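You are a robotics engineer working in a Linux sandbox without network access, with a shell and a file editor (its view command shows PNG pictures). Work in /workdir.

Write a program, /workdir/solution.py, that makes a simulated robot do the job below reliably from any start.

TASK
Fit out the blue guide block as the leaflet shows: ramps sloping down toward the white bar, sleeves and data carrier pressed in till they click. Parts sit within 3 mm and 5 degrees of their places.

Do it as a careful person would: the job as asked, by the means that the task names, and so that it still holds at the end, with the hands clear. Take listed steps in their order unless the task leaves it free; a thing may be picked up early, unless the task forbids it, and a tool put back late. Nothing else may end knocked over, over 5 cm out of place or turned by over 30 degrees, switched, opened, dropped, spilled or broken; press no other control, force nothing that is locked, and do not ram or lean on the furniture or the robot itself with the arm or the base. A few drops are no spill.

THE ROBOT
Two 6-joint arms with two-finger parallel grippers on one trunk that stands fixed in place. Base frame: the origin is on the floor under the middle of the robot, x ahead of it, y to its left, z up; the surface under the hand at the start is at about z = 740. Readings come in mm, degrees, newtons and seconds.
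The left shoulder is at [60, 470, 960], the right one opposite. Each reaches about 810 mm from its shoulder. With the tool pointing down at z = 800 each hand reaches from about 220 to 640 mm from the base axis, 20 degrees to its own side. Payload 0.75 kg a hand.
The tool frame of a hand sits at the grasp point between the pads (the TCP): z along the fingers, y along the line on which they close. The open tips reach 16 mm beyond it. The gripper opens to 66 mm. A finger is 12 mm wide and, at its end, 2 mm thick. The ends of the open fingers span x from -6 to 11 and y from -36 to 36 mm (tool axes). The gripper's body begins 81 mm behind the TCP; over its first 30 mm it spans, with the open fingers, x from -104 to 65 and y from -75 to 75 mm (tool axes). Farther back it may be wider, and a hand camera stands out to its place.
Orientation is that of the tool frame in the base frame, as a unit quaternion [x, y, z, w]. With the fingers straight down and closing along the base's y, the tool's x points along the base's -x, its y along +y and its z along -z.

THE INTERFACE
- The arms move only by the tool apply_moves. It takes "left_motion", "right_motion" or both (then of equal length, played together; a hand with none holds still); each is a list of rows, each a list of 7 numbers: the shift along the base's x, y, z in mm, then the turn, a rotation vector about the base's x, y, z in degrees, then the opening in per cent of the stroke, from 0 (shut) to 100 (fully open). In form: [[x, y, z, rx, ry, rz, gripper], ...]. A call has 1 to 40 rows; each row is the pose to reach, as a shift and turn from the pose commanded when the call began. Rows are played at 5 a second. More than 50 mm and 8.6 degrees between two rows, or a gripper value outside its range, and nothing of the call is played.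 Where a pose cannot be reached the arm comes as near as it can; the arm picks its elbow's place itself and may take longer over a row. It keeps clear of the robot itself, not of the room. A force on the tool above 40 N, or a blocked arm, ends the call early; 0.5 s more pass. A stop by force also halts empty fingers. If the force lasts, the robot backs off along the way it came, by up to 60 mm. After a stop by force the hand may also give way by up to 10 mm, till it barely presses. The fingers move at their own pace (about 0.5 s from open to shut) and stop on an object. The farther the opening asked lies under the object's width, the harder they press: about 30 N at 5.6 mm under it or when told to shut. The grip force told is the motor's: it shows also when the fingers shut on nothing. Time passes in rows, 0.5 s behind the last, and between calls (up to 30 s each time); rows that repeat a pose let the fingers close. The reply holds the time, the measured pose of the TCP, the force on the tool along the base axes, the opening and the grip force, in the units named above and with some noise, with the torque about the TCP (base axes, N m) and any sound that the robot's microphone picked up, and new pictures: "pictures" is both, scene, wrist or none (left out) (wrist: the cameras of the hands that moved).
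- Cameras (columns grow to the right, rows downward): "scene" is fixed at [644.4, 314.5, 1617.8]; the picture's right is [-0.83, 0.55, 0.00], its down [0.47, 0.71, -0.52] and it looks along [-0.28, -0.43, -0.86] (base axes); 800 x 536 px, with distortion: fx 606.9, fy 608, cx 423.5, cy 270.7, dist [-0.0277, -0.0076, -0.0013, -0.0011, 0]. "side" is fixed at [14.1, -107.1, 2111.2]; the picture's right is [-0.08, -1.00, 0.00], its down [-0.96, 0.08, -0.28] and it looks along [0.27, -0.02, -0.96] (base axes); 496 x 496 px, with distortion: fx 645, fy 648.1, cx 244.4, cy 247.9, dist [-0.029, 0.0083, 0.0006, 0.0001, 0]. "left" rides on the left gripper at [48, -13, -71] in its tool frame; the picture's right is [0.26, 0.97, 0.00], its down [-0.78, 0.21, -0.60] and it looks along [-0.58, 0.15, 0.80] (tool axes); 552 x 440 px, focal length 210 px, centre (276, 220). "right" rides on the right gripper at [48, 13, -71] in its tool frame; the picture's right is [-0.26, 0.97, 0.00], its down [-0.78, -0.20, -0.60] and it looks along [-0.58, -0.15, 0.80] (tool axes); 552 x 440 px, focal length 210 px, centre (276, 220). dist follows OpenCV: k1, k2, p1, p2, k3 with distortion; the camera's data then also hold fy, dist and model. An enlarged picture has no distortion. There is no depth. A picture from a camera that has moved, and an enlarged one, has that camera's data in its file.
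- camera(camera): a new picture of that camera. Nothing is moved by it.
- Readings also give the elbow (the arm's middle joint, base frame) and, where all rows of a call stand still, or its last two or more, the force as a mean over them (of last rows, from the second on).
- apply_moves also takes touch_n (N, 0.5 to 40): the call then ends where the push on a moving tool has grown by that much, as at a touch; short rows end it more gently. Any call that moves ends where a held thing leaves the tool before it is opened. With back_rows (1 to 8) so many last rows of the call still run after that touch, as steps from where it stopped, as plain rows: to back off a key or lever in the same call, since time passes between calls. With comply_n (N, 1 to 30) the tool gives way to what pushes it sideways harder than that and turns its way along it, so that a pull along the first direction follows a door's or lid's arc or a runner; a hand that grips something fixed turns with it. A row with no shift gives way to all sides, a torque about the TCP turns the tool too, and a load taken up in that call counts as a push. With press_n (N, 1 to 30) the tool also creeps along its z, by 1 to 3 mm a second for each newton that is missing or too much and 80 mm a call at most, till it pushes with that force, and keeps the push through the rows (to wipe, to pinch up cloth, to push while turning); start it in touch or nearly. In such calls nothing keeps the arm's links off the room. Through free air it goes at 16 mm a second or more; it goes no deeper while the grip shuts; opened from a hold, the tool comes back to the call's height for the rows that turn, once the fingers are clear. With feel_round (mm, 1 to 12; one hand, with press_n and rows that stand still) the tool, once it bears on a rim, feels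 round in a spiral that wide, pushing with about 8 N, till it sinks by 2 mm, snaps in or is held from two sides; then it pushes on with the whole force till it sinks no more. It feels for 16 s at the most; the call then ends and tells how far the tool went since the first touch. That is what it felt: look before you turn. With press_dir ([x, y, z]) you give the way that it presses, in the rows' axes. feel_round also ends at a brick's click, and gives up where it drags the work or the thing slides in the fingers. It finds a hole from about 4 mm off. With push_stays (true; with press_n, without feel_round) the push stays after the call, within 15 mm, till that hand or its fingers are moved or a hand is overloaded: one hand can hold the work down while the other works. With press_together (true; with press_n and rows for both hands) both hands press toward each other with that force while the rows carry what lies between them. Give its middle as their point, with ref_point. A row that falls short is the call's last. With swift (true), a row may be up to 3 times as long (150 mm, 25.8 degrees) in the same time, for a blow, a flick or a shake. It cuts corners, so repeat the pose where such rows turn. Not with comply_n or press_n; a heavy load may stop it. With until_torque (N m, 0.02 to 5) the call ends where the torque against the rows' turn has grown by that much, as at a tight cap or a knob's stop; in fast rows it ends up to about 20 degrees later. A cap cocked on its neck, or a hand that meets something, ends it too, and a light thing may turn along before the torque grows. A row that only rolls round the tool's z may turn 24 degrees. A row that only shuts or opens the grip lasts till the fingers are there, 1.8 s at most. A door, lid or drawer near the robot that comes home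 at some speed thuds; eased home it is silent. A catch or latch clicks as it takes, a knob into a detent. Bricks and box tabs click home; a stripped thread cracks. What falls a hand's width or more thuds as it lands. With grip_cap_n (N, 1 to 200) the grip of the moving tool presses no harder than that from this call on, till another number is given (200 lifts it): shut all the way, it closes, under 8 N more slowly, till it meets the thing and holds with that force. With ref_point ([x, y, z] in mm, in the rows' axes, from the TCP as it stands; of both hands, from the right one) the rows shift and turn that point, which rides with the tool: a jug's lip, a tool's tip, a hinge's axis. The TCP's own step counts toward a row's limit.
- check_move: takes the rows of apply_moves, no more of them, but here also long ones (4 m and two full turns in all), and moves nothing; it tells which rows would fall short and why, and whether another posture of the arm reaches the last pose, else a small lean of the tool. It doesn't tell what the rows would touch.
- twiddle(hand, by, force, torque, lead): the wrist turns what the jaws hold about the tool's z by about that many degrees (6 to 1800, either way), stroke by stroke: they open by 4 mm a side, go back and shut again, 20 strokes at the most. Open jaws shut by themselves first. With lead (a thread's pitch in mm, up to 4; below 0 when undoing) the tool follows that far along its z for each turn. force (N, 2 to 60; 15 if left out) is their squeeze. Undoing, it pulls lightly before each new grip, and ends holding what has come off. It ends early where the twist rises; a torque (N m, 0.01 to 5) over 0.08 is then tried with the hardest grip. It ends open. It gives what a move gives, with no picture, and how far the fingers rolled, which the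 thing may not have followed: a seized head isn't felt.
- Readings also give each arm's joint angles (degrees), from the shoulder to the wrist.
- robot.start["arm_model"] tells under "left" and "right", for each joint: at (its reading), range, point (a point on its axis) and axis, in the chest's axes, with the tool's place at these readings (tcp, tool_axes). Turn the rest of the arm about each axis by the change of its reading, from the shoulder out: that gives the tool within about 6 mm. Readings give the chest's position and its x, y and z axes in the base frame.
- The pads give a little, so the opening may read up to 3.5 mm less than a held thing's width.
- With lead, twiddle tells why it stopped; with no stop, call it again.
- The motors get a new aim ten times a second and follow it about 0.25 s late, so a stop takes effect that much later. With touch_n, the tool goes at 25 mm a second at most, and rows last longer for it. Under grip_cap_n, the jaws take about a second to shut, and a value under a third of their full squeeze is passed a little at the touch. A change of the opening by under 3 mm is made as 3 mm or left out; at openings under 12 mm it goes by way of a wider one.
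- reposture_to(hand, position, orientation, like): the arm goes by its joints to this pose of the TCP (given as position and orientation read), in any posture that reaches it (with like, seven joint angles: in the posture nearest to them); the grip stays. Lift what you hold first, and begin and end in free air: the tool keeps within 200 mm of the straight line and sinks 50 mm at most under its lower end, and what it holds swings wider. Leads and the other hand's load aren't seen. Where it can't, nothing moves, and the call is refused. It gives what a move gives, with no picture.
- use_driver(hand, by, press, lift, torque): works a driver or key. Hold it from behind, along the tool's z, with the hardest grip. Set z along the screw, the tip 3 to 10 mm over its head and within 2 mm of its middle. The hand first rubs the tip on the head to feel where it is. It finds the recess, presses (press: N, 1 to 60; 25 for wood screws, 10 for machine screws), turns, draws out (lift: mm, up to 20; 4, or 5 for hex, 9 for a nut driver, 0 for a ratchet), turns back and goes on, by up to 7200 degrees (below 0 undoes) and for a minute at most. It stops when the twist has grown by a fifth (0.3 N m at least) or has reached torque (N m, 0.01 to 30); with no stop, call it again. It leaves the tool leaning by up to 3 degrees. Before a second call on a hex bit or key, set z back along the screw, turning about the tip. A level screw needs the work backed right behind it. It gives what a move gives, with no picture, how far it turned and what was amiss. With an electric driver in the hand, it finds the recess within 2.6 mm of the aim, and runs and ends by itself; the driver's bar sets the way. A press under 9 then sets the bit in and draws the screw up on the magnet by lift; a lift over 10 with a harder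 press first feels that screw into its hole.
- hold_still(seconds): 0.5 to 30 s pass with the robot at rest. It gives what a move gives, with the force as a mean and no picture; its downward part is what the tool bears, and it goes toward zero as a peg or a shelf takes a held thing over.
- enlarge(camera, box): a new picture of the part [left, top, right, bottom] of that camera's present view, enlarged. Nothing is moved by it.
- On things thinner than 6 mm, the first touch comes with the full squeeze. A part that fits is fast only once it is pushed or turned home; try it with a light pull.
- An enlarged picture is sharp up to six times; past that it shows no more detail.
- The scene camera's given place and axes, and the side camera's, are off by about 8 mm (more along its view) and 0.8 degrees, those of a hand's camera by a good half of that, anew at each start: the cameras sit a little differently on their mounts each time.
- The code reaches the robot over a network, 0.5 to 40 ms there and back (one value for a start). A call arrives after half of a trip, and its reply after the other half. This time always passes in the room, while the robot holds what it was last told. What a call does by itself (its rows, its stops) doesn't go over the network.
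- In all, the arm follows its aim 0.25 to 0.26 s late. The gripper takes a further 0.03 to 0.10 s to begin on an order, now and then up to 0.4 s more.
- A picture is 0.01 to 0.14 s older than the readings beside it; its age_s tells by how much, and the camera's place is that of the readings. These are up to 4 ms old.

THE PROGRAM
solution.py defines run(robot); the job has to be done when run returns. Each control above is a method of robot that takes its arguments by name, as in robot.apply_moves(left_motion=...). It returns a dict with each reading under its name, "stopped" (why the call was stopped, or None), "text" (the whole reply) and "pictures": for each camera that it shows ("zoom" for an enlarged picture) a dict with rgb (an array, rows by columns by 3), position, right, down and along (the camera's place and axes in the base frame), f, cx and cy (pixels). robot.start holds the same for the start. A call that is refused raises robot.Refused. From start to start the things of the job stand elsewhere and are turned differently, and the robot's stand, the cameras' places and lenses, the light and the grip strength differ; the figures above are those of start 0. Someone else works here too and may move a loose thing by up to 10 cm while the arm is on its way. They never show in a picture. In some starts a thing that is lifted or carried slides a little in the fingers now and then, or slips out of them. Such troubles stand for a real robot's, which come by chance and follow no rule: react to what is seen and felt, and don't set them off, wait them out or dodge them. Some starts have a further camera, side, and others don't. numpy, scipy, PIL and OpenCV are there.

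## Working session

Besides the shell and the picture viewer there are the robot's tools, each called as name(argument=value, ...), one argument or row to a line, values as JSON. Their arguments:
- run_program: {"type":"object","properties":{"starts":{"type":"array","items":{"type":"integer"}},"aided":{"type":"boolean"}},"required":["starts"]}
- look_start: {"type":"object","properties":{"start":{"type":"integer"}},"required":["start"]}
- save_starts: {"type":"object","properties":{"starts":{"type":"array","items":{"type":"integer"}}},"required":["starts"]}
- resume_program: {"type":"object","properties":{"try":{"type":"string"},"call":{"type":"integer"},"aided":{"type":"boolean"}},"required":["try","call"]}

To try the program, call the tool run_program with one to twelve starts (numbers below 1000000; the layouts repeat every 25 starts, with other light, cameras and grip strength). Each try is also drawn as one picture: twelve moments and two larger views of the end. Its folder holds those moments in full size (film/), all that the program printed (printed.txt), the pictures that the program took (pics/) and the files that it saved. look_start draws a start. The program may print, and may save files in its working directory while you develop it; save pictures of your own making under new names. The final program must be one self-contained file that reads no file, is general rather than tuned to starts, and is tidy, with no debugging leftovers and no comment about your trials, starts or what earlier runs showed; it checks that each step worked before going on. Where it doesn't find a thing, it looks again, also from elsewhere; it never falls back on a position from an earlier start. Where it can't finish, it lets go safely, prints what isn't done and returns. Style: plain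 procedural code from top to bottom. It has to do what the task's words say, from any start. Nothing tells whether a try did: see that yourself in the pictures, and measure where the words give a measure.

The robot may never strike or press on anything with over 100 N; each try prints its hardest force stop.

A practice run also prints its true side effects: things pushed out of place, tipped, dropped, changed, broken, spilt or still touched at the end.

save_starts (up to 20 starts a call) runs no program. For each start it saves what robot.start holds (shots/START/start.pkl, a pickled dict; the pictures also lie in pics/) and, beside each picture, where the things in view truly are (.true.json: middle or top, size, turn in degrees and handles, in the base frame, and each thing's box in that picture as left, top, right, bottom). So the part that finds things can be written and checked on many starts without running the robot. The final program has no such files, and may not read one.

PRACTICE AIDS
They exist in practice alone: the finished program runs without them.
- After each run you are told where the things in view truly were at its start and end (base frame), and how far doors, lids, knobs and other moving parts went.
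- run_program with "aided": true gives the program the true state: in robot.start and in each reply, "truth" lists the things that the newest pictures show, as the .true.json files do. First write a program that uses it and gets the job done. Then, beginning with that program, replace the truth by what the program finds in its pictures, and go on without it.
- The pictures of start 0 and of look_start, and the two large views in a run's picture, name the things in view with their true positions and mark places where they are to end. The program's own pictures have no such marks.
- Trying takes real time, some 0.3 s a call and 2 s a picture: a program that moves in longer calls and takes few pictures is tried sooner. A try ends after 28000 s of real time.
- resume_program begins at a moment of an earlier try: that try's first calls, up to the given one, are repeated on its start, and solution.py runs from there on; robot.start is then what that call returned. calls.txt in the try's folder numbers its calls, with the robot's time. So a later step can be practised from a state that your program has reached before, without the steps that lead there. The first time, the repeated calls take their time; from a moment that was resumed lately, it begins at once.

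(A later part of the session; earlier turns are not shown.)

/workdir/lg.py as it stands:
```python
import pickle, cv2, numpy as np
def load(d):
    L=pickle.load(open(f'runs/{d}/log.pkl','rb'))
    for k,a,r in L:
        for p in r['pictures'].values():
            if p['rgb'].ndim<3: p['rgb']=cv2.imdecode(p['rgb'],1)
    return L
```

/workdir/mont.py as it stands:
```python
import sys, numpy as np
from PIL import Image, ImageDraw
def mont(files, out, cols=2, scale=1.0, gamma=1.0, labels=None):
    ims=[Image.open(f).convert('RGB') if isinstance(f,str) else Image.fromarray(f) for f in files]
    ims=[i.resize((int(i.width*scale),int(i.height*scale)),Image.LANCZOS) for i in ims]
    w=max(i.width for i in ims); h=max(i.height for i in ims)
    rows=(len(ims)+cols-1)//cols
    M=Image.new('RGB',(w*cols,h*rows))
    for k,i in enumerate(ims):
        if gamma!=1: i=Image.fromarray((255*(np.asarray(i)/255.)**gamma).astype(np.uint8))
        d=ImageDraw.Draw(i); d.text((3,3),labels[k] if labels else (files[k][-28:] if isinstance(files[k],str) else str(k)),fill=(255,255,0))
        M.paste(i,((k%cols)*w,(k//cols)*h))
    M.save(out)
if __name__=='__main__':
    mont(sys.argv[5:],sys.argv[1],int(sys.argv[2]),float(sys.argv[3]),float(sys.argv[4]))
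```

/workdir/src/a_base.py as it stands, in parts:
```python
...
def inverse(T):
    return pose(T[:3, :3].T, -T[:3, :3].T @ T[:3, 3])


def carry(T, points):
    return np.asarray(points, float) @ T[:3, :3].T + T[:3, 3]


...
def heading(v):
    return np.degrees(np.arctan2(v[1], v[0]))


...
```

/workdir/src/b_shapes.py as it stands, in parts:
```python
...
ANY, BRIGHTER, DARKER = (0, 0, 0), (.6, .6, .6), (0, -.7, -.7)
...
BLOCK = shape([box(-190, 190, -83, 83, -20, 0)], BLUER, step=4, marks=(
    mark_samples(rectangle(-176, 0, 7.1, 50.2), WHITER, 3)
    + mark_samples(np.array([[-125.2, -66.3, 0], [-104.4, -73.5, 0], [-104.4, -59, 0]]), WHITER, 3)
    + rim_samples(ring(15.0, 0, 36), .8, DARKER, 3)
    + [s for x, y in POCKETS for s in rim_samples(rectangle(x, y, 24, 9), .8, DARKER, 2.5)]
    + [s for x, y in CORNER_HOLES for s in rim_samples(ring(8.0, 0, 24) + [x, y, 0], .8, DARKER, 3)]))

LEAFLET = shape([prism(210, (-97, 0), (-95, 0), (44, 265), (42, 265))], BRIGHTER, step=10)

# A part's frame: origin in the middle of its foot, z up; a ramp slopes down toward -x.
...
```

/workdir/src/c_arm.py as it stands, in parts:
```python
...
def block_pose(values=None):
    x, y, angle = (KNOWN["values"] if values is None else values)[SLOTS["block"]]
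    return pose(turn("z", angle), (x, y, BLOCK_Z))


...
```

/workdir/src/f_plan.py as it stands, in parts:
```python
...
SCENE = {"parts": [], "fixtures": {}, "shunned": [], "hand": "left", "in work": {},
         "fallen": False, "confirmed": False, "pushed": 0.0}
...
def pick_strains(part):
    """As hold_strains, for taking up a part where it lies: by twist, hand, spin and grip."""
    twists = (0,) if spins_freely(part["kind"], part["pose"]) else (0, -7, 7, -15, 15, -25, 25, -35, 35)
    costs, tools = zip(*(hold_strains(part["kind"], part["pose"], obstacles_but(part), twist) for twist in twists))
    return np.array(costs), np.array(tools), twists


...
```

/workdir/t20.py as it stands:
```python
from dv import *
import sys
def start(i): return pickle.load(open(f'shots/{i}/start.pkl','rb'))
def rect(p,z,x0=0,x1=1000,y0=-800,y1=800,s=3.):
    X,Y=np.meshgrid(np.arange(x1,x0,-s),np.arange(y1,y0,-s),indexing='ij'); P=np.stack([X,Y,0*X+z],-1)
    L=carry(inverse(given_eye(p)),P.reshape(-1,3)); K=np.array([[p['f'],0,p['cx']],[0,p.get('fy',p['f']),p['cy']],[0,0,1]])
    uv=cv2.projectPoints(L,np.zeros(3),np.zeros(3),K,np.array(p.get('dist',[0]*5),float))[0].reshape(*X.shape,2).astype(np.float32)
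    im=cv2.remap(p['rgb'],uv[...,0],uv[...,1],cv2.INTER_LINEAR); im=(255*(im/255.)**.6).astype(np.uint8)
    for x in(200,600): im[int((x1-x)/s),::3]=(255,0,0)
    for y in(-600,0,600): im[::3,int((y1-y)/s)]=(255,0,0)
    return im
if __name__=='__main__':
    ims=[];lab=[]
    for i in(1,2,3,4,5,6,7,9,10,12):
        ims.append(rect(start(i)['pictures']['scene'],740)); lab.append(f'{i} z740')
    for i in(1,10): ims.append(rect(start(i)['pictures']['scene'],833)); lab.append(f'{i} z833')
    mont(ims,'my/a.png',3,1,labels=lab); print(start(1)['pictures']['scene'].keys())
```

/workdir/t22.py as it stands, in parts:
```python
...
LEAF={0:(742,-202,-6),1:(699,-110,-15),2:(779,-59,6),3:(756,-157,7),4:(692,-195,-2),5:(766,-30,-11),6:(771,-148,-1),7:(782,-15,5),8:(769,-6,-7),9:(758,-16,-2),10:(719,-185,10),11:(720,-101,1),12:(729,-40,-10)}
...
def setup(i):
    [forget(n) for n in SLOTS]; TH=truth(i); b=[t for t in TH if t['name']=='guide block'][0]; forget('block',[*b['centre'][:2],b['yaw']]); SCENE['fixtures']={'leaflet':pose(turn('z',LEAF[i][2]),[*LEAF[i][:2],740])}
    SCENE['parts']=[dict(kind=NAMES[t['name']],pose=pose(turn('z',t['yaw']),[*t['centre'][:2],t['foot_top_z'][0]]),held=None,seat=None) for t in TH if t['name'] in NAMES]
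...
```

```bash
cd /workdir; cat src/j_job.py src/k_main.py
```

```text
# ---------------------------------------------------------------- handling the parts

JOINT_STIFFNESS = np.array([10.0, 3.5, 14.0, 3.0, 3.0, 3.0])  # N m per degree
MOST_PUSHED = 40.0


def measure(view, part, guess, spreads):
    """A part's pose in a view, or None: near the guess, unless a wider spread or a reversed ramp fits clearly better."""
    kind, covers = part["kind"], covers_in(view, part)
    best = fit_widely(view, SHAPES[kind], guess, spreads[0], covers)
    for T, spread in [(guess, spreads[1])] + [(guess @ pose(turn("z", 180)), spreads[0])] * (kind == "ramp"):
        other = fit_widely(view, SHAPES[kind], T, spread, covers)
        print("       other", round(worth(other) / (worth(best) + 1e-9), 2), end="") #DEV
        if worth(other) > 1.2 * worth(best):
            best = other
    good = convincing(view, kind, best, .17) #DEV
    print("     measure", kind, gap(guess, best["pose"]), round(best["share"], 2), round(best["count"]), np.array(best["shade"]), good) #DEV
    snap(kind, view, [best]) #DEV
    return best["pose"] if convincing(view, kind, best, .17) else None


def follow_block():
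    for part in SCENE["parts"]:
        if part["seat"]:
            part["pose"] = seat_pose(part["kind"], part["seat"])


def check_block(robot, hand):
    """The block's pose as a hand sees it from where it is.

    If the view does not bear the block out, it is sought anew; only right after that is such a view passed over.
    """
    view, confirmed = look(robot, hand), SCENE["confirmed"]
    KNOWN["doubt"][:3, :3] += np.diag([1, 1, .1])
    shown = len(visible_edges(view, BLOCK, block_pose(), part_covers(view))[0])
    before = block_pose() #DEV
    found = see_block(view, part_covers(view), 18) if shown > 24 else None
    print("     block", shown, found and (gap(before, block_pose())[[0, 1, 5]], gap(block_pose(), found["pose"]), round(float(found["share"]), 2), round(found["count"]))) #DEV
    if not found and shown > 24: snap("block", view, [fit(view, BLOCK, block_pose(), level_spread(block_pose(), 1, 1, .3, .3), part_covers(view), 4)]) #DEV
    SCENE["confirmed"] = False
    follow_block()
    if found is None and shown > 24 and not confirmed:
        find_block_again(robot, hand)
        raise Setback("the block was not made out where it had been")
    return found["pose"] if found else block_pose()


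def find_block_again(robot, hand):
    if not overlook(robot, hand, *OVERLOOKS[0]):
        seek_block(robot)
    SCENE["confirmed"] = True
    follow_block()


def take(robot, part):
    """Look at a part from close by, grip it as its route says, and lift it."""
    kind, route = part["kind"], part["route"]
    hand, tool, width = route["hand"], route["tool"], route["width"]
    opening = width + SPARE_OPENING + abs(route["twist"]) / 2
    sunk = carry(part["pose"], SHAPES[kind]["corners"])[:, 2].max() - carry(tool, TIP)[2] + 3
    lookout = tool @ shift(0, 0, (sunk + 22) / tool[2, 2])
    if clearances(lookout[None], opening, obstacles_but(part)).min() < 8:
        lookout = raised(tool, sunk + 22)
    make_way(robot, hand)
    travel(robot, hand, lookout)
    set_grip(robot, hand, FULL_OPENING)
    check_block(robot, hand)
    come_down(robot, hand, aim_for(hand, lookout))
    view = look_closer(robot, hand, middle_of(kind, part["pose"]), 2)
    seen = measure(view, part, part["pose"], [level_spread(part["pose"], 3, 1.5, .5, 3),
                                              level_spread(part["pose"], 6, 5, 5, 6)])
    if seen is None:
        lose(part)
        raise Setback(f"the {kind} is not where it was")
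    moved, tool = gap(part["pose"], seen), seen @ inverse(part["pose"]) @ tool
    part["pose"] = seen
    if np.linalg.norm(moved[:3]) > 12 or np.linalg.norm(moved[3:]) > 10:
        raise Setback(f"the {kind} lies otherwise than it seemed")
    set_grip(robot, hand, opening)
    line_up(robot, hand, raised(tool, sunk + 4), PINCH, 1.2)
    if sink(robot, hand, tool, PINCH) > 2 and sink(robot, hand, tool, PINCH) > 3:
        SCENE["shunned"].append((hand, tool))
        raise Setback(f"the fingers do not get down to the {kind}")
    set_grip(robot, hand, 0)
    print("     width", ARM[hand]["opening"]) #DEV
    if not width - 4.5 < ARM[hand]["opening"] < width + 1.5 + abs(route["twist"]) / 4:
        SCENE["shunned"].append((hand, tool))
        raise Setback(f"the fingers have missed the {kind}")
    part["held"] = nudge(gap(tool_now(hand), tool) * [1, 0, 1, 0, 1, 0]) @ inverse(route["grip"])
    ARM[hand]["holds"] = SCENE["in work"] = part
    part["clicked"] = False
    lift(robot, hand)


def measure_in_hand(robot, hand, part):
    """See how a part sits between the fingers; it slides along the pads and swivels between them most easily."""
    kind, guess, pinch = part["kind"], tool_now(hand) @ part["held"], tool_now(hand) @ shift(*PINCH)
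    view = look_closer(robot, hand, middle_of(kind, guess), 2)
    seen = measure(view, part, guess, [spread_about(guess, pinch, [1, .6, 1, .4, .7, .4]),
                                       spread_about(guess, pinch, [4, 1, 4, 4, 10, 5])])
    if seen is not None:
        part.update(pose=seen, held=inverse(tool_now(hand)) @ seen)
    return seen is not None


def let_go(robot, hand):
    ARM[hand]["holds"] = None
    set_grip(robot, hand, ARM[hand]["opening"] + SPARE_OPENING + 1)
    lift(robot, hand)


def lay_back(robot, hand, part):
    """Let a held part go just over the place from which it was taken."""
    SCENE["shunned"].append((hand, part["route"]["tool"]))
    approach(robot, hand, raised(part["route"]["tool"], 6))
    lose(part)
    SCENE["fallen"] = True
    let_go(robot, hand)


def enter(robot, hand, tool, foot):
    """Lower a part into its hole as far as this tool pose. If it stands on the rim, ease off and circle till it drops."""
    above = sink(robot, hand, tool, foot)
    deep = ARM[hand]["aim"]
    eased, middle = raised(deep, above - 1), shift(*carry(deep, foot))
    for radius in (1.5, 2.5, 4):
        if above < 3.3:
            break
        swings = [nudge([radius * np.cos(a), radius * np.sin(a), 0, 0, 0, radius / 2.5 * np.sin(1.5 * a)])
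                  for a in np.linspace(0, 4 * np.pi, 14)]
        play(robot, hand, [middle @ swing @ inverse(middle) @ eased for swing in swings] + [eased, raised(deep, 2)])
        above = -miss_of(hand, tool, foot)[2]
        print("     wiggle", radius, miss_of(hand, tool, foot), ARM[hand]["force"]) #DEV
    return above < 3.3


def put(robot, hand, part):
    """Carry a held part to the best stop of its route and let it go there.

    A seat that does not take it is tried a little to each side; after that the part is set down for a new grip.
    """
    kind, trials = part["kind"], [(0, 0), (0, 0), (0, .9), (0, -.9), (.9, 0), (-.9, 0)]
    for _ in range(12):
        stop, local = choose_stop(hand, part)
        if stop is None:
            break
        depth = -carry(local, SHAPES[kind]["corners"])[:, 2].min()
        print("   put", stop, local[:3, 3]) #DEV
        hover = raised(block_pose() @ local @ inverse(part["held"]), depth + 22)
        aside = shift(*-12 * hover[:2, 0], 0) @ hover
        approach(robot, hand, aside if np.isfinite(strain(hand, aside[None], 30, obstacles_but(part))[0]) else hover)
        if not measure_in_hand(robot, hand, part):
            break
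        target = check_block(robot, hand) @ shift(*trials[0], 0) @ local
        tool, foot = target @ inverse(part["held"]), part["held"][:3, 3]
        change = gap(hover, raised(tool, depth + 22))
        if np.linalg.norm(change[:3]) > 10 or np.linalg.norm(change[3:]) > 5:
            continue
        line_up(robot, hand, raised(tool, depth + 4), foot, 2 if stop else .5)
        if stop or enter(robot, hand, raised(tool, depth - 7), foot):
            sink(robot, hand, tool, foot)
            part["pose"] = target
            let_go(robot, hand)
            return
        print("   BLOCKED") #DEV
        trials.pop(0)
        if not trials:
            SCENE["shunned"].append((hand, tool))
            part["route"]["onward"][0], trials = np.inf, [(0, 0)]
    lay_back(robot, hand, part)
    raise Setback(f"the {kind} cannot be put in as it is held")


def lies_in(part, place):
    """Whether a part stands in the hole at this place, the right way round, if perhaps not all the way down."""
    off = inverse(seat_pose(part["kind"], place)) @ part["pose"]
    return (np.linalg.norm(off[:2, 3]) < 3 and off[2, 3] < SEAT_DEPTH[part["kind"]] - 3 and off[2, 2] > .99
            and (part["kind"] in ROUND or (abs(off[0, 0]) if part["kind"] == "flat" else off[0, 0]) > .99))


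def check_seat(robot, part, place):
    """Look at a part in the hole at this place. Gives how high it stands over its seat."""
    kind, hand = part["kind"], SCENE["hand"]
    top = carry(seat_pose(kind, place), height_of(kind) * UP)
    if np.linalg.norm(tool_now(hand)[:3, 3] - top) > 110:
        hand = min(SIDE, key=lambda hand: np.linalg.norm(top - shoulder(hand)))
        make_way(robot, hand)
        travel(robot, hand, nearest_reached(hand, pointing_at(hand, top, 20, 0, 70)))
    set_grip(robot, hand, FULL_OPENING)
    seat = check_block(robot, hand) @ shift(*place, -SEAT_DEPTH[kind])
    seen = measure(look_closer(robot, hand, top, 3), part, seat,
                   [level_spread(seat, .5, 1.5, 1, 1), level_spread(seat, 1, 6, 4, 2)])
    if seen is None:
        lose(part)
        SCENE["fallen"] = True
        raise Setback(f"the {kind} is not seen in its place")
    part["pose"] = block_pose() @ shift(*place, -SEAT_DEPTH[kind]) @ inverse(seat) @ seen
    if not lies_in(part, place):
        raise Setback(f"the {kind} does not stand right in its place")
    return gap(seat, seen)[2]


def push(robot, hand, point, forces):
    """Push straight down with a point of the tool, harder and harder till it clicks, and ease off again.

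    Each soft joint is aimed as far ahead as it will bend under its share of the force.
    """
    q, place = aimed_joints(hand), carry(tool_now(hand), point)
    levers = slopes(lambda joints: carry(chain(hand, joints)[0], point), ARM[hand]["joints"])[2]
    bending = -np.degrees(levers) / 1000 / JOINT_STIFFNESS
    for before, force in zip([0] + forces, forces):
        play(robot, hand, [chain(hand, q + bending * f)[0] for f in np.linspace(before, force, 5)[1:]])
        drift = carry(tool_now(hand), point) - place
        print("     push", force, drift, ARM[hand]["force"]) #DEV
        if SCENE["in work"]["clicked"] or np.linalg.norm(drift[:2]) > 5 or ARM[hand]["force"][2] > 35:
            break
    play(robot, hand, [chain(hand, q + bending * f)[0] for f in np.linspace(force, -6, 7)[1:]])


def fingertip_poses(place, opening, obstacles):
    """For either hand and many leans, tool poses that put the lowest edge of the fingertips at a place."""
    choices = []
    for hand in SIDE:
        outward = heading(place - shoulder(hand))
        for tilt, roll in ([(0, roll) for roll in range(-150, 180, 30)]
                           + [(tilt, roll) for tilt in range(5, 55, 5) for roll in (0, 180)]):
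            R = facing(outward, tilt, roll)
            point = TIP + [-5.1 * np.sign(R[2, 0].round(3)), 0, 0]
            tool = pose(R, place - R @ point)
            cost = strain(hand, raised(tool, 1.5)[None], opening, obstacles)[0]
            if np.isfinite(cost):
                choices.append((cost + abs(joints_for(hand, tool) - ARM[hand]["joints"]).sum() / 300, hand, tool, point))
    return choices


def press(robot, part):
    """Set the fingertips on a part's top and push it down."""
    kind = part["kind"]
    top = carry(part["pose"], (6 * (kind == "ramp"), 0, height_of(kind)))
    opening = 14 if kind in ROUND else 6
    choices = fingertip_poses(top, opening, obstacles_but(part))
    if not choices:
        raise Setback(f"no hand gets at the top of the {kind}")
    cost, hand, tool, point = min(choices, key=lambda choice: choice[0])
    print("   press", hand, round(cost, 2), round(angle_between(tool[:3, 2], -UP)), joints_for(hand, tool)) #DEV
    SCENE["in work"] = part
    make_way(robot, hand)
    travel(robot, hand, raised(tool, 15))
    set_grip(robot, hand, opening)
    come_down(robot, hand, aim_for(hand, raised(tool, 15)))
    line_up(robot, hand, raised(tool, 4), point, 1)
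    sink(robot, hand, tool, point)
    push(robot, hand, point, [14, 20, 25, 30, 35] if kind in ROUND else [6, 12])
    lift(robot, hand)


def finish(robot, part, place):
    """See that a part in its hole sits home, and press it if not: a sleeve or the carrier has to click."""
    for presses in range(4):
        if presses:
            press(robot, part)
        height = check_seat(robot, part, place)
        if part["kind"] in ROUND:
            allowed = 4 if part["clicked"] else 1.5 if presses == 3 else -np.inf
        else:
            allowed = 1.6 + .4 * presses
        if height < allowed:
            part.update(seat=place, pose=seat_pose(part["kind"], place))
            return
    raise Setback(f"the {part['kind']} does not go home")


def make_room(robot, part):
    """Where the block leaves no room for a hand at a part, slide it a little toward the robot, or back again."""
    block = block_pose()
    inward = -np.sign(block[0, 1]) * block[:3, 1]
    loose = [other for other in SCENE["parts"] if not over_block(middle_of(other["kind"], other["pose"]))]
    troubles = {}
    for distance in np.r_[0, np.linspace(0, MOST_PUSHED, 5) - SCENE["pushed"]]:
        KNOWN["values"][:2] = (block[:3, 3] + distance * inward)[:2]
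        if distance == 0 or not any(over_block(carry(other["pose"], PART_BULK[other["kind"]]), 12).any() for other in loose):
            troubles[distance] = abs(distance) / 40 + sum(
                min(pick_strains(other)[0].min(), 40) * (1 if other is part else .1) for other in loose)
    KNOWN["values"][:2] = block[:2, 3]
    distance = min(troubles, key=troubles.get)
    print("   room", {round(k): round(v, 1) for k, v in troubles.items()}) #DEV
    if troubles[distance] > troubles[0] - 1.5:
        return False
    way = np.sign(distance) * inward
    for offset in range(90, 135, 3):
        choices = fingertip_poses(block[:3, 3] - offset * way - 13 * UP, 4, obstacles_but())
        if choices and min(choice[0] for choice in choices) < 6:
            break
    if not choices:
        return False
    _, hand, tool, point = min(choices, key=lambda choice: choice[0])
    free = next(d for d in range(60) if clearances((shift(*d * way) @ tool)[None], 4, obstacles_but()).min() < -2)
    print("   slide", hand, distance, offset, free, round(angle_between(tool[:3, 2], -UP)), joints_for(hand, tool)) #DEV
    make_way(robot, hand)
    travel(robot, hand, tool)
    set_grip(robot, hand, 4)
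    come_down(robot, hand, aim_for(hand, raised(tool, 25)))
    line_up(robot, hand, raised(tool, 18), point, 2)
    if sink(robot, hand, tool, point) < 5:
        start = ARM[hand]["aim"]
        end = shift(*(free + abs(distance)) * way) @ start
        play(robot, hand, straight(start, end, 5))
        print("   slid", miss_of(hand, tool, point), ARM[hand]["force"]) #DEV
        play(robot, hand, straight(end, shift(*-10 * way) @ end, 5))
        KNOWN["values"][:2] += distance * inward[:2]
    forget("block", KNOWN["values"][:3].copy())
    follow_block()
    find_block_again(robot, hand)
    SCENE["pushed"] += (block_pose() - block)[:3, 3] @ inward
    print("   pushed", SCENE["pushed"], gap(block, block_pose())) #DEV
    return True


# ---------------------------------------------------------------- the job


def recover(robot):
    """After a setback: notice a part that has slipped out, and bring the hands up into free air."""
    for hand, arm in ARM.items():
        part = arm["holds"]
        if part:
            note(robot.hold_still(seconds=1))
        if part and arm["opening"] < part["route"]["width"] - 6:
            arm["holds"], SCENE["fallen"] = None, True
            lose(part)
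        if arm["holds"] is None and hand == SCENE["hand"]:
            let_go(robot, hand)
        lift(robot, hand)
        if arm["adrift"]:
            anchor_aim(robot, hand)


def look_again(robot, kind, place):
    """Look for the missing parts: round the working hand, in the hole being filled, then all over the table."""
    set_grip(robot, SCENE["hand"], FULL_OPENING)
    scan(robot, look(robot, SCENE["hand"]))
    if kind in missing_kinds() and SCENE["fallen"]:
        SCENE["parts"].append(new_part(kind, seat_pose(kind, place)))
        try:
            check_seat(robot, SCENE["parts"][-1], place)
        except Setback:
            scan(robot, look(robot, SCENE["hand"]))
    if missing_kinds():
        seek_parts(robot)


def advance(robot, kind, place):
    """Do the next thing toward having a part of this kind at this place."""
    for hand, arm in ARM.items():
        if arm["holds"]:
            return put(robot, hand, arm["holds"])
    if kind in missing_kinds():
        look_again(robot, kind, place)
    loose = [part for part in SCENE["parts"] if part["kind"] == kind and not part["seat"]]
    if not loose:
        raise Setback(f"no {kind} is seen")
    for part in loose:
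        if lies_in(part, place):
            return finish(robot, part, place)
    for part in loose:
        part["route"] = plan_route(part, raised(seat_pose(kind, place), SEAT_DEPTH[kind] - RELEASE_DEPTH[kind]))
    part = min(loose, key=lambda part: part["route"]["cost"] - 20 * over_block(part["pose"][:3, 3]))
    route = part["route"] #DEV
    print("   take", route["hand"], round(route["cost"], 1), round(route["pick"], 1), part["pose"][:3, 3], "tilt", round(angle_between(route["tool"][:3, 2], -UP)), "cam", route["tool"][2, 0].round(2), route["width"], route["twist"], joints_for(route["hand"], route["tool"])) #DEV
    if part["route"]["pick"] > 8 and make_room(robot, part):
        return
    if not np.isfinite(part["route"]["cost"]):
        lose(part)
        raise Setback(f"no hand gets at the {kind}")
    take(robot, part)


def is_done(place):
    return any(part["seat"] == place for part in SCENE["parts"])


def work_through(robot):
    """Take the steps in their order, each till it is seen to have worked. Tells whether all of them did."""
    for kind, place in STEPS:
        setbacks, shaken = 0, False
        if not is_done(place): #DEV
            print("STEP", kind, place, len(LOG)) #DEV
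        for _ in range(40):
            if is_done(place) or setbacks > 9:
                break
            try:
                if shaken:
                    recover(robot)
                shaken = False
                advance(robot, kind, place)
            except Setback as setback:
                print(f"Setback: {setback}")
                setbacks, shaken = setbacks + 1, True
        if not is_done(place):
            return False
    return True


def inspect(robot):
    """With the hands parked, look at every part once more. Tells whether all of them are seen in their places."""
    for hand in SIDE:
        park(robot, hand)
    view = look(robot, "scene")
    see_block(view, part_covers(view))
    follow_block()
    for part in SCENE["parts"]:
        T = part["pose"]
        view = look_closer(robot, "scene", middle_of(part["kind"], T), 6)
        seen = measure(view, part, T, [level_spread(T, 1.2, 1, .5, 1), level_spread(T, 3, 3, 3, 3)])
        if seen is None or np.linalg.norm(gap(T, seen)[:3]) > 4:
            part["seat"] = None
    return all(is_done(place) for _, place in STEPS)


def run(robot):
    take_over(robot)
    try:
        get_bearings(robot)
        if work_through(robot) and not inspect(robot):
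            work_through(robot)
        recover(robot)
        for hand in SIDE:
            if ARM[hand]["holds"]:
                lay_back(robot, hand, ARM[hand]["holds"])
            park(robot, hand)
    except Setback as setback:
        print(f"Given up: {setback}")
    undone = [f"{kind} at {place}" for kind, place in STEPS if not is_done(place)]
    print("Not done: " + ", ".join(undone) if undone else "The guide block is fitted out.")
```

```bash
cd /workdir; cat devlib.py mk.sh tr.sh; python - <<'E'
import re
p='src/b_shapes.py'
s=open(p).read()
s=s.replace('''DARKER, 3)]))

LEAFLET''','''DARKER, 3)]))
BLOCK["edges"][BLOCK["edges"][:, 2] < -1, 16:] = ANY

LEAFLET''')
open(p,'w').write(s)
E
grep -n "ANY" src/b_shapes.py; ls runs | tail -12
```

```text
import pickle, traceback, time, sys, io
np.set_printoptions(precision=2,suppress=True,linewidth=200)
LOG=[]
class Spy:
    def __init__(s,robot): s.r=robot; s.start=robot.start; s.Refused=robot.Refused; s.truth=robot.start.get('truth'); s.rec('start',{},robot.start)
    def rec(s,name,kw,r):
        d={k:v for k,v in r.items() if k!='pictures'}
        d['pictures']={c:{k:(v if k!='rgb' else cv2.imencode('.png',v)[1]) for k,v in p.items()} for c,p in r.get('pictures',{}).items()}
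        d['known']={k:v.copy() for k,v in KNOWN.items()} if d['pictures'] else None
        if d['pictures']: d['scene']=pickle.dumps(dict(SCENE,parts=[{k:v for k,v in p.items() if k not in('route','fit')} for p in SCENE['parts']]))
        if 'truth' in r and r['truth']: s.truth=r['truth']
        LOG.append((name,kw,d))
    def __getattr__(s,name):
        def call(**kw):
            r=getattr(s.r,name)(**kw); s.rec(name,kw,r)
            if 'text' in r:
                extra=[l for l in r['text'].split('\n') if not l.startswith(('left_','right_','clock','chest','head','left joints','right joints','stops so far'))] if name not in('enlarge','camera') else []
                if r.get('stopped') or extra: print('   #',len(LOG)-1,name,r.get('stopped'),extra)
            return r
        return call
def show(view,fits,k=1,gamma=.7):
    im=cv2.resize((255*(view['rgb']/255.)**gamma).astype(np.uint8),None,fx=k,fy=k,interpolation=cv2.INTER_CUBIC)
    for f in fits:
        if not f or 'dbg' not in f: continue
        for u,c in zip((f['dbg'][0]+.5)*k-.5,f['dbg'][4]): cv2.circle(im,(int(u[0]*8),int(u[1]*8)),7,(int(255*(1-c)),int(255*c),0),-1,cv2.LINE_AA,3)
    return im
def snap(name,view,fits):
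    print('      @',len(LOG)-1,name); cv2.imwrite(f'dbg_{len(LOG)-1:03d}_{name}.jpg',show(view,fits)[...,::-1])
_run=run
def run(robot):
    real,sys.stdout=sys.stdout,io.StringIO()
    try: globals().get('main',_run)(Spy(robot))
    except Exception as e: traceback.print_exc(file=sys.stdout)
    text,sys.stdout=sys.stdout.getvalue(),real
    open('trace.txt','w').write(text); L=text.split('\n')
    for l in [l for l in L if l.startswith(('Setback','Given','Not done','The guide','Traceback','   pushed'))or 'Error' in l][-12:]: print(l[:150])
    pickle.dump(LOG,open('log.pkl','wb')); print('wiggles',text.count('wiggle'),'blocked',text.count('BLOCKED'),'calls',len(LOG),'pics',sum(bool(l[2]['pictures']) for l in LOG),'cpu',round(time.process_time()))
#!/bin/bash
cat /workdir/src/[a-y]_*.py /workdir/devlib.py "$@" > /workdir/solution.py && python -c "import ast;ast.parse(open('/workdir/solution.py').read())"
#!/bin/bash
# tr.sh run from-pattern [n]
awk "/$2/,0" runs/$1/trace.txt | sed 's/ *other [0-9.]*//g; s/array//g; s/np.float64//; s/  */ /g; s/\[ /[/g' | awk '/^ @/{printf " @%s",$2; next} {printf "\n%s",$0}' | grep -v "stops so far" | grep -v "${4:-line_up\|^ block [0-9]* (}" | cut -c1-${5:-135} | head -${3:-60}
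7:ANY, BRIGHTER, DARKER = (0, 0, 0), (.6, .6, .6), (0, -.7, -.7)
68:def shape(pieces, colour=ANY, marks=(), step=2.0):
87:BLOCK["edges"][BLOCK["edges"][:, 2] < -1, 16:] = ANY
97:                    marks=mark_samples(ring(4.45, 26.4, 24), ANY, 2)),
014_start0
014_start12
015_start0
015_start1
015_start12
015_start6
016_start0
016_start11
016_start12
016_start3
016_start6
016_start9
```

```bash
cd /workdir; ./tr.sh 016_start11 "STEP flat" 120 | cut -c1-220
```

```text
STEP flat (78, -32) 194
 take left 3.2 0.0 [310.36 121.37 736. ] tilt 0 cam 0.0 17.0 0 [-55.19 33.25 99.84 4.63 49.86 -71.45]
 block 74 None @197
Setback: the block was not made out where it had been
 take left 3.2 0.0 [310.36 121.37 736. ] tilt 0 cam 0.0 17.0 0 [-55.19 33.25 99.85 4.62 49.85 -71.45]
 measure flat [5.42 1.4 2.92 -0.06 -0.34 0.17] 0.91 110 [1.38 -0.03] True @206
 sink -22.9 [-2.16 -0.48 1.66] [0.6 -2.1 4.9]
 width 16.2
 put 3 [-132. -32. 0.]
 measure flat [0. -0.16 0.76 -0.01 -0.18 -0.1 ] 0.97 93 [0.95 -0.03] True @214
 sink -4.9 [-1.5 -0.45 0.11] [2.4 -4.6 6.6]
 take right 0.2 0.1 [385.63 9.33 825.05] tilt 8 cam 0.13 17.0 0 [58.72 50.05 48.43 -7.01 79.47 -123.15]
 measure flat [0.9 0.74 -0.78 0.62 -0.05 -0.15] 0.98 49 [1.1 0. ] True @226
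 sink -20.8 [-0.19 -0.73 -1.79] [-1.6 -2.7 4.6]
 width 16.2
 put 0 [78. -32. -15.]
 measure flat [0.45 -0.08 0.88 -0.17 -0.07 0.13] 0.98 72 [0.84 -0. ] True @234
 sink -11.4 [0.21 -0.27 0. ] [1.1 1.3 5.2]
 sink -8.0 [0.31 -0.19 0.14] [0.7 1.1 4.3]
 measure flat [-0.07 0.14 -0.44 0.1 -0.24 -0.12] 0.97 61 [1.11 0. ] True @243
STEP flat (78, 32) 244
 take left inf inf [553.01 29.36 736.34] tilt 180 cam 0.01 17.0 0 [-42.99 nan nan nan nan nan]
 room {0: (40.0), 10: np.float64(40.3)}
Setback: no hand gets at the flat
 found scene flat [554.06 30.42 755.45] [-0.01 -0. 1. ] 41 0.94 130 @253
 take left inf inf [553.99 30.32 736.45] tilt 180 cam -0.01 17.0 0 [-43.4 nan nan nan nan nan]
 room {0: (40.0), 10: np.float64(40.3)}
Setback: no hand gets at the flat
 found scene flat [554.1 30.47 755.51] [-0.01 -0. 1. ] 41 0.94 129 @263
 take left inf inf [554.03 30.37 736.51] tilt 180 cam -0.01 17.0 0 [-43.4 nan nan nan nan nan]
 room {0: (40.0), 10: np.float64(40.3)}
Setback: no hand gets at the flat
 found scene flat [553.83 30.06 754.6 ] [-0.01 -0. 1. ] 41 0.96 130 @273
 take left inf inf [553.75 29.97 735.6 ] tilt 180 cam -0.01 17.0 0 [-43.44 nan nan nan nan nan]
 room {0: (40.0), 10: np.float64(40.3)}
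Setback: no hand gets at the flat
 found scene flat [553.82 30.04 754.57] [0.01 0. 1. ] -139 0.96 131 @283
 take left inf inf [553.74 29.95 735.57] tilt 180 cam 0.01 17.0 0 [-42.91 nan nan nan nan nan]
 room {0: (40.0), 10: np.float64(40.3)}
Setback: no hand gets at the flat
 found scene flat [553.84 30.07 754.6 ] [0.01 0. 1. ] -139 0.95 130 @293
 take left inf inf [553.76 29.98 735.6 ] tilt 180 cam 0.01 17.0 0 [-42.91 nan nan nan nan nan]
 room {0: (40.0), 10: np.float64(40.3)}
Setback: no hand gets at the flat
 found scene flat [554.11 30.48 755.5 ] [0.01 0. 1. ] -139 0.95 131 @303
 take left inf inf [554.03 30.39 736.5 ] tilt 180 cam 0.01 17.0 0 [-42.87 nan nan nan nan nan]
 room {0: (40.0), 10: np.float64(40.3)}
Setback: no hand gets at the flat
 found scene flat [553.89 30.14 754.74] [0.01 0. 1. ] -139 0.95 129 @313
 take left inf inf [553.82 30.05 735.74] tilt 180 cam 0.01 17.0 0 [-42.9 nan nan nan nan nan]
 room {0: (40.0), 10: np.float64(40.3)}
Setback: no hand gets at the flat
 found scene flat [554.12 30.51 755.55] [-0.01 -0. 1. ] 41 0.94 130 @323
 take left inf inf [554.05 30.41 736.55] tilt 180 cam -0.01 17.0 0 [-43.39 nan nan nan nan nan]
 room {0: (40.0), 10: np.float64(40.3)}
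Setback: no hand gets at the flat
 found scene flat [554.15 30.55 755.61] [0.01 0. 1. ] -139 0.94 129 @333
 take left inf inf [554.08 30.46 736.61] tilt 180 cam 0.01 17.0 0 [-42.86 nan nan nan nan nan]
 room {0: (40.0), 10: np.float64(40.3)}
Setback: no hand gets at the flat
Not done: flat at (78, 32), sleeve at (-160, -68), sleeve at (-160, 68), sleeve at (160, -68), sleeve at (160, 68)
```

```bash
cd /workdir; ls runs/016_start11 | head -20; ls shots | head -40; ls shots/11; cat t22.py; python - <<'E'
import json
d=json.load(open('/workdir/shots/11/pics/000_scene.true.json')) if __import__('os').path.exists('/workdir/shots/11/pics/000_scene.true.json') else None
print(d and str(d)[:1500])
E
```

```text
calls.txt
dbg_037_found.jpg
dbg_038_found.jpg
dbg_039_found.jpg
dbg_040_found.jpg
dbg_041_found.jpg
dbg_098_found.jpg
dbg_103_carrier.jpg
dbg_111_carrier.jpg
dbg_124_carrier.jpg
dbg_136_carrier.jpg
dbg_143_ramp.jpg
dbg_153_ramp.jpg
dbg_169_ramp.jpg
dbg_175_ramp.jpg
dbg_184_ramp.jpg
dbg_193_ramp.jpg
dbg_197_block.jpg
dbg_206_flat.jpg
dbg_214_flat.jpg
0
1
10
11
12
2
3
4
5
6
7
8
9
pics
start.pkl
from dv import *
import t20,sys
NAMES={'data carrier':'carrier','ramp shoe':'ramp','flat shoe':'flat','bolt sleeve':'sleeve'}
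LEAF={0:(742,-202,-6),1:(699,-110,-15),2:(779,-59,6),3:(756,-157,7),4:(692,-195,-2),5:(766,-30,-11),6:(771,-148,-1),7:(782,-15,5),8:(769,-6,-7),9:(758,-16,-2),10:(719,-185,10),11:(720,-101,1),12:(729,-40,-10)}
def truth(i):
    names={}
    for f in glob.glob(f'/workdir/shots/{i}/pics/*.true.json'):
        for t in json.load(open(f))['things']: names[(t['name'],tuple(t['centre']))]=t
    return list(names.values())
def setup(i):
    [forget(n) for n in SLOTS]; TH=truth(i); b=[t for t in TH if t['name']=='guide block'][0]; forget('block',[*b['centre'][:2],b['yaw']]); SCENE['fixtures']={'leaflet':pose(turn('z',LEAF[i][2]),[*LEAF[i][:2],740])}
    SCENE['parts']=[dict(kind=NAMES[t['name']],pose=pose(turn('z',t['yaw']),[*t['centre'][:2],t['foot_top_z'][0]]),held=None,seat=None) for t in TH if t['name'] in NAMES]
if __name__=='__main__':
  for i in map(int,sys.argv[1:]):
    setup(i); print('start',i,end=' '); legs=0
    for h in SIDE: ARM[h]['joints']=np.array([-20*SIDE[h],30,70,0,70,0])
    for kind,place in STEPS:
        part=min([p for p in SCENE['parts'] if p['kind']==kind and not p['seat']],key=lambda p:np.linalg.norm(p['pose'][:3,3]-seat_pose(kind,place)[:3,3])); out=f'{kind:8}{part["pose"][:2,3]} '; worst=0
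        for leg in range(3):
            t0=time.time(); route=part['route']=plan_route(part,raised(seat_pose(kind,place),SEAT_DEPTH[kind]-RELEASE_DEPTH[kind])); h=route['hand']; worst=max(worst,route['pick']); legs+=1
            if not np.isfinite(route['cost']): out+='NONE'; worst=99; break
            ARM[h]['joints']=joints_for(h,route['tool'])
            part['held']=inverse(route['grip']); stop,T=choose_stop(h,part); part['pose']=block_pose()@T
            out+=f"| {h} c{route['cost']:.1f} p{route['pick']:.1f} t{angle_between(route['tool'][:3,2],-UP):.0f} w{route['width']:.0f} tw{route['twist']} q{ARM[h]['joints'][1:3].round()}->{stop} {time.time()-t0:.1f}s "
            if stop==0: break
        part['seat']=place; part['pose']=seat_pose(kind,place)
        if worst>3.5: print('\n  ',out,end='')
    print(' legs',legs)
{'time_s': 0.0, 'things': [{'name': 'guide block', 'centre': [410.0, -120.0, 782.0], 'size': [390.0, 170.0, 85.0], 'yaw': -90.0, 'tilt': 0, 'foot_top_z': [740.0, 825.0], 'box': [242, 201, 506, 453]}, {'name': 'ramp shoe', 'centre': [395.0, 118.0, 759.0], 'size': [47.0, 17.0, 38.0], 'yaw': -85.0, 'tilt': 0, 'foot_top_z': [740.0, 778.0], 'box': [474, 400, 512, 444]}, {'name': 'ramp shoe', 'centre': [418.0, 185.0, 759.0], 'size': [47.0, 17.0, 38.0], 'yaw': -58.0, 'tilt': 0, 'foot_top_z': [740.0, 778.0], 'box': [499, 451, 541, 485]}, {'name': 'flat shoe', 'centre': [547.0, 35.0, 759.0], 'size': [47.0, 17.0, 38.0], 'yaw': 41.0, 'tilt': 0, 'foot_top_z': [740.0, 778.0], 'box': [352, 428, 374, 477]}, {'name': 'flat shoe', 'centre': [307.0, 127.0, 759.0], 'size': [47.0, 17.0, 38.0], 'yaw': -162.0, 'tilt': 0, 'foot_top_z': [740.0, 778.0], 'box': [527, 364, 555, 409]}, {'name': 'bolt sleeve', 'centre': [536.0, -327.0, 753.0], 'size': [24.0, 24.0, 27.0], 'yaw':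 91.0, 'tilt': 0, 'foot_top_z': [740.0, 767.0], 'box': [211, 279, 229, 300]}, {'name': 'bolt sleeve', 'centre': [285.0, -278.0, 753.0], 'size': [24.0, 24.0, 27.0], 'yaw': -23.0, 'tilt': 0, 'foot_top_z': [740.0, 767.0], 'box': [358, 220, 372, 232]}, {'name': 'bolt sleeve', 'centre': [230.0, -74.0, 753.0], 'size': [24.0, 24.0, 27.0], 'yaw': -65.0, 'tilt': 0, 'foot_top_z': [740.0, 767.0], 'box': [467, 269, 482, 289]}, {'name': 'bolt sleeve', 'centre': [512.0, -560.0, 753.0], 'size': [24.0, 24.0, 27.0], 'yaw': 109.0, 'tilt': 0, 'foot_t
```

View /workdir/shots/11/pics/000_scene.png

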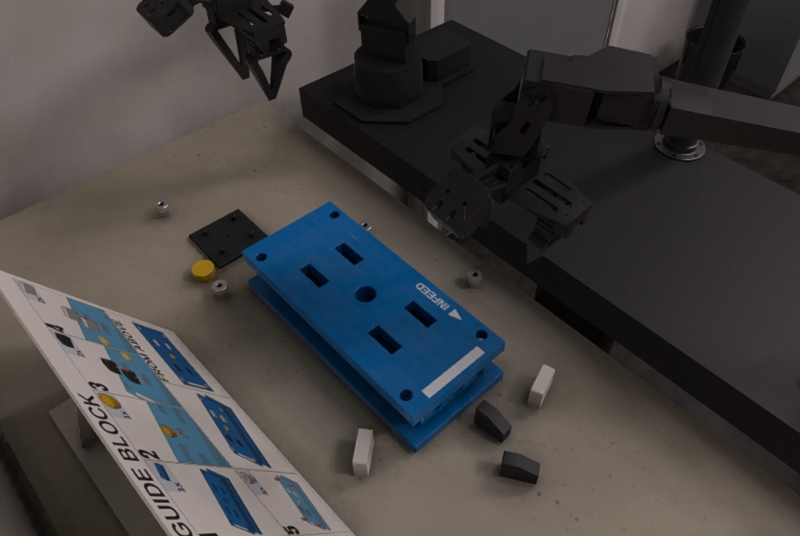

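```bash
cd /workdir; export OMP_NUM_THREADS=1; cat dv.py; cat > t47.py <<'E'
from t22 import *
for i in range(13):
    setup(i); B=block_pose()
    print(i,'block',B[:2,3].round(),round(heading(B[:,0])),'leaf',LEAF[i],end=' | ')
    for p in SCENE['parts']:
        c=pick_strains(p)[0].min()
        if c>5: print(p['kind'],p['pose'][:2,3],round(heading(p['pose'][:,0])),'loc',carry(inverse(B),p['pose'][:3,3])[:2].round(),round(c,1),end='; ')
    print(len(SCENE['parts']))
E
./mk.sh; python t47.py
```

```text
import pickle, json, glob, time
import kin
from lg import load
from mont import mont
for f in sorted(glob.glob('/workdir/src/[a-y]_*.py')): exec(compile(open(f).read(),f,'exec'))
np.set_printoptions(precision=2,suppress=True,linewidth=200)
def show(view,fits,k=1,gamma=.7,crop=None):
    im=cv2.resize((255*(view['rgb']/255.)**gamma).astype(np.uint8),None,fx=k,fy=k,interpolation=cv2.INTER_CUBIC); allu=[]
    for f in fits:
        if not f or 'dbg' not in f: continue
        for u,c in zip((f['dbg'][0]+.5)*k-.5,f['dbg'][4]):
            cv2.circle(im,(int(u[0]*8),int(u[1]*8)),7,(int(255*(1-c)),int(255*c),0),-1,cv2.LINE_AA,3); allu.append(u)
    if crop and allu:
        c=np.mean(allu,0); im=cv2.getRectSubPix(im,(crop,crop),(float(c[0]),float(c[1])))
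    return im
LOG=[]
def snap(*a): pass
def truthB(r):
    th=[t for t in r['truth'] if t['name']=='guide block'][0]; return pose(turn('z',th['yaw']),[*th['centre'][:2],825])
def setarm(r):
    for h in SIDE: ARM[h].update(joints=read_joints(h,r),opening=r[h+'_gripper_width'])
def views(run,which=None):
    """call index -> (view, reply of last move); sets KNOWN as it was"""
    L=load(run); out={}; cam=None
    for i,(k,kw,r) in enumerate(L):
        if 'left_position' in r: last=r
        if r['pictures'] and r.get('known') and (which is None or i in which):
            KNOWN.update(r['known']); setarm(last)
            for c,p in r['pictures'].items(): out[i]=as_view(kw['camera'] if c=='zoom' else c,p); out[i]['known']=r['known']; out[i]['scene']=pickle.loads(r['scene']) if 'scene' in r else None
    return L,out
def magnify(v,X,half,k,gamma=.7):
    c=np.round(pixels(v,X)[0]).astype(int)-half; im=cv2.warpAffine(v['rgb'],np.array([[k,0,(-c[0]+.5)*k-.5],[0,k,(-c[1]+.5)*k-.5]],float),(2*half*k,2*half*k),flags=cv2.INTER_CUBIC)
    im=(255*(im/255.)**gamma).astype(np.uint8)
    def dots(P,col=(255,0,0)):
        for u in (pixels(v,P)[0]-c+.5)*k-.5: cv2.circle(im,(int(u[0]*8),int(u[1]*8)),9,col,-1,cv2.LINE_AA,3)
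    return im,dots
0 block [ 405. -115.] -93 leaf (742, -202, -6) | 9
1 block [ 369. -116.] -86 leaf (699, -110, -15) | 9
2 block [ 478. -102.] -89 leaf (779, -59, 6) | 9
3 block [440. -58.] -90 leaf (756, -157, 7) | sleeve [ 559. -127.] 15 loc [ 69. 119.] inf; 9
4 block [ 376. -104.] -82 leaf (692, -195, -2) | 9
5 block [435. -97.] -72 leaf (766, -30, -11) | 9
6 block [495. -99.] -102 leaf (771, -148, -1) | 9
7 block [441. -56.] -91 leaf (782, -15, 5) | 9
8 block [ 409. -100.] -74 leaf (769, -6, -7) | 9
9 block [415. -79.] -71 leaf (758, -16, -2) | carrier [615. -85.] -45 loc [ 71. 187.] inf; 9
10 block [410. -73.] 113 leaf (719, -185, 10) | flat [642.  87.] -165 loc [  57. -276.] 5.7; 9
11 block [ 410. -120.] -90 leaf (720, -101, 1) | flat [547.  35.] 41 loc [-155.  137.] inf; 9
12 block [ 386. -136.] -96 leaf (729, -40, -10) | flat [535.  19.] 20 loc [-170.  132.] inf; 9
```

```bash
cd /workdir; ./tr.sh 016_start3 "STEP sleeve" 175 "line_up\|^ block [0-9]* (\|^ sink\|^ width" 125
```

```text
STEP sleeve (-160, -68) 223
 take right 2.1 0.6 [437.72 -440.96 740.38] tilt 22 cam -0.38 24.0 0 [-5.73 31.92 106.39 25.33 52.41 -130.27]
 measure sleeve [0.55 1.64 -1.3 0.38 0.18 -0.14] 0.71 93 [1.47 -0.01] True @228
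 put 0 [-160. -68. -12.5]
 measure sleeve [0.34 -0.92 0.41 0.01 0.02 -0. ] 0.77 93 [0.9 -0.04] True @237
 wiggle 1.5 [0.65 0.13 2.11] [1.1 3.5 3. ]
 measure sleeve [0.1 -0.32 1.53 0.22 0.53 0. ] 0.88 91 [0.88 -0.04] True @247
 press left 0.53 0 [-51.06 33.13 82.38 2.6 63.68 4.58]
 push 14 [-0.16 0.55 -1.09] [-0.5 -0.1 20.1]
 push 20 [-0.1 0.55 -1.18] [-5.7 7. 23.3]
 # 258 apply_moves None ['heard: snap']
 push 25 [0.23 0.23 -2.27] [-8.8 10.7 24.9]
 measure sleeve [-0.11 -0.21 -0.38 -0.05 0.28 0.01] 0.9 72 [0.63 0.04] True @263
STEP sleeve (-160, 68) 264
 take right 4.0 0.1 [358.35 -377.78 738.64] tilt 0 cam 0.0 24.0 0 [17.56 19.16 127.79 0.35 31.06 -0.17]
 measure sleeve [2.02 3.45 0.65 0.03 0.09 -0.2 ] 0.76 80 [0.59 -0.03] True @269
 put 7 [-22. -54. 0.]
 measure sleeve [0.22 0.13 -0.07 0.11 -0.2 0. ] 0.76 79 [0.53 -0.03] True @279
 take left 0.9 0.2 [378.39 -38.46 824.88] tilt 8 cam 0.13 24.0 0 [-57.31 52.83 44.87 -0.46 74.54 -151.07]
 measure sleeve [-0.28 0.2 -0.14 0.12 0.01 -0.31] 0.87 87 [0.52 0.05] True @291
 put 0 [-160. 68. -12.5]
 measure sleeve [0.22 -0.06 -0.63 0.32 -0.1 0. ] 0.83 79 [0.63 0.07] True @301
 measure sleeve [0.04 0.55 2.07 -0.43 0.02 0. ] 0.91 83 [0.55 0.03] True @313
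 press left 0.25 0 [-40.41 54.36 42.73 2.59 82.1 -145.24]
 push 14 [0.28 0.23 -1.59] [-5.9 3.8 19.9]
 # 320 apply_moves None ['heard: snap']
 push 20 [0.54 0.12 -2.68] [14.5 -11.9 31.2]
 measure sleeve [0.14 1.16 0.13 -1.9 0.24 -0.02] 0.86 70 [0.82 0.04] True @325
STEP sleeve (160, -68) 326
 take right 0.9 0.2 [600.09 -262.42 738.65] tilt 7 cam 0.13 24.0 0 [19.8 54.28 58.63 4.54 58.61 150.22]
 measure sleeve [-1.05 2.59 -3.74 0.8 1.71 -0.01] 0.89 77 [0.57 -0.02] True @333
 put 0 [160. -68. -12.5]
 measure sleeve [0.33 0.69 3.84 0.25 -0.38 -0. ] 0.93 81 [0.4 -0. ] True @343
 wiggle 1.5 [-0.87 -0.97 -3.71] [2.9 0.5 10.5]
 wiggle 2.5 [-0.76 -0.95 -3.63] [2.3 1.1 9.6]
 wiggle 4 [-0.09 -1.07 -3.42] [-2. -2.4 7.9]
 BLOCKED
 put 0 [160. -68. -12.5]
 measure sleeve [0.1 0.04 1.2 0.4 -0.38 -0. ] 0.91 78 [0.4 -0.01] True @351
 wiggle 1.5 [-0.87 -0.47 -3.65] [5.1 1.5 11. ]
 wiggle 2.5 [-0.9 -0.78 -3.31] [5.1 2.2 11.3]
 wiggle 4 [-0.64 -0.89 -3.05] [-2.1 -3.1 7.6]
 measure sleeve [0.78 0.43 -2.22 -3.41 6.04 -0.06] 0.39 34 [0.93 0.81] False @364
Setback: the sleeve is not seen in its place
 measure sleeve [0.79 1.06 -1.45 -0.72 3.8 -0.01] 0.38 31 [0.88 0.8 ] False @376
 found scene sleeve [372.71 110.24 837.1 ] [-0. 0.01 1. ] 0 0.68 82 @389
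 take right 2.5 1.0 [372.71 110.31 823.6 ] tilt 23 cam 0.39 24.0 0 [64.64 57.65 37.99 -9.35 61.71 -150.88]
 measure sleeve [-6.76 -9.94 -14.59 4.8 -1.21 0.05] 0.95 24 [0.67 -0.03] True @395
Setback: the sleeve lies otherwise than it seemed
 take right 2.8 2.1 [550.61 -133.62 738.36] tilt 7 cam 0.13 24.0 0 [36.35 59.28 48.47 -4.38 64.63 -140. ]
 block 157 None @399
Setback: the block was not made out where it had been
 take right 2.8 2.1 [550.61 -133.62 738.36] tilt 7 cam 0.13 24.0 0 [36.33 59.31 48.43 -4.39 64.61 -140.04]
 block 155 None @407
 measure sleeve [0.62 2.32 0.91 -0.12 0.03 0.01] 0.85 78 [0.63 0. ] True @409
 put 0 [160. -68. -12.5]
 measure sleeve [0.46 -0.45 0.15 -1.22 -0.91 0.71] 0.91 79 [0.43 0.06] True @419
 wiggle 1.5 [-4.05 -4.31 -9.24] [6.1 6.4 26.8]
 wiggle 2.5 [-3.96 -4.03 -9.31] [5.7 6.1 26.9]
 wiggle 4 [-4.53 -1.62 -8.57] [5.5 4.8 25.7]
 BLOCKED
 put 0 [160. -68. -12.5]
 measure sleeve [1.79 1.15 0.98 0.88 -16.14 -1.3 ] 0.42 39 [0.49 -0.04] True @434
 put 4 [132. -32. 0.]
 measure sleeve [-0.23 -0. -0.15 0.13 -0.31 0. ] 0.4 37 [0.47 -0.04] True @439
 take right 0.5 0.0 [391.59 -194.22 824.38] tilt 0 cam 0.0 24.0 0 [39.54 23.41 97.13 0.62 57.46 143.29]
 measure sleeve [7.66 1.57 0.95 -5.3 4.98 -0.15] 0.21 23 [0.86 0.68] False @450
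Setback: the sleeve is not where it was
 found right sleeve [408.57 -213.13 835.35] [-0.97 0.02 0.25] 55 0.94 125 @461
 take right 5.1 1.1 [400.06 -223.03 831.91] tilt 23 cam 0.39 24.0 0 [38.33 42.87 68.1 -2.66 89.55 -8.94]
 measure sleeve [1. 0.41 0.29 0.16 -0.26 -0.04] 0.9 121 [0.84 -0.01] True @467
 put 0 [160. -68. -12.5]
 measure sleeve [-1.58 -0.12 0.59 -0.48 0.69 0. ] 0.86 103 [1.24 0.06] True @476
 measure sleeve [0.04 -0.19 1.79 -3.28 -2.03 -0.02] 0.39 34 [0.63 -0.04] True @491
 press right 0.52 0 [40.41 17.17 108.84 0.52 51.96 -147.62]
Setback: the right arm was stopped: stopped in row 2 (right hand): the force on the tool passed its limit at 45 N (the readin
 measure sleeve [0.52 0.61 2.55 -2.64 0.76 0.17] 0.26 25 [0.67 0.1 ] False @508
Setback: the sleeve is not seen in its place
 found right sleeve [246.71 -185.46 752.61] [0.02 0.01 -1. ] 180 0.73 99 @512
 take left 5.5 1.9 [366.01 100.4 808.97] tilt 3 cam 0.04 24.0 0 [-50.55 31.51 87.42 1.89 57.65 -135.52]
 measure sleeve [-7.49 -2.72 4.08 2.57 -3.51 0.04] 0.3 25 [0.83 0.24] False @519
Setback: the sleeve is not where it was
 found left sleeve [453.76 118.79 827.45] [-0.89 0.06 0.45] 97 0.72 57 @530
 take left 6.9 1.8 [453.49 106.75 821.36] tilt 26 cam 0.43 24.0 0 [-32.17 34.51 86.77 -27.64 50.35 -100.64]
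 measure sleeve [-0.86 1.42 1.09 3.35 8.83 -0.31] 0.31 43 [0.97 0.7 ] False @535
Setback: the sleeve is not where it was
 measure sleeve [0.01 0.05 -1.28 -2.9 -0.15 0.01] 0.37 28 [0.81 0.09] False @552
 found scene sleeve [358.12 -222.21 834.2 ] [-0.92 0.01 0.4 ] 11 0.61 72 @563
 take right 3.8 1.9 [345.93 -224.22 828.78] tilt 36 cam 0.59 24.0 0 [31.99 42.02 75.07 14.09 94.73 21.66]
 measure sleeve [5.99 1.38 1.85 3.42 -9.81 -1.03] 0.93 114 [0.84 0.12] True @568
Setback: the sleeve lies otherwise than it seemed
 take right 3.4 1.5 [349.73 -222.11 824.06] tilt 27 cam 0.45 24.0 0 [32.35 35.11 84.22 13.07 82.43 24.04]
 measure sleeve [-0.44 0.13 -0.17 -0.02 0.05 0.01] 0.95 121 [0.79 0.29] False @575
Setback: the sleeve is not where it was
Not done: sleeve at (160, -68), sleeve at (160, 68)
```

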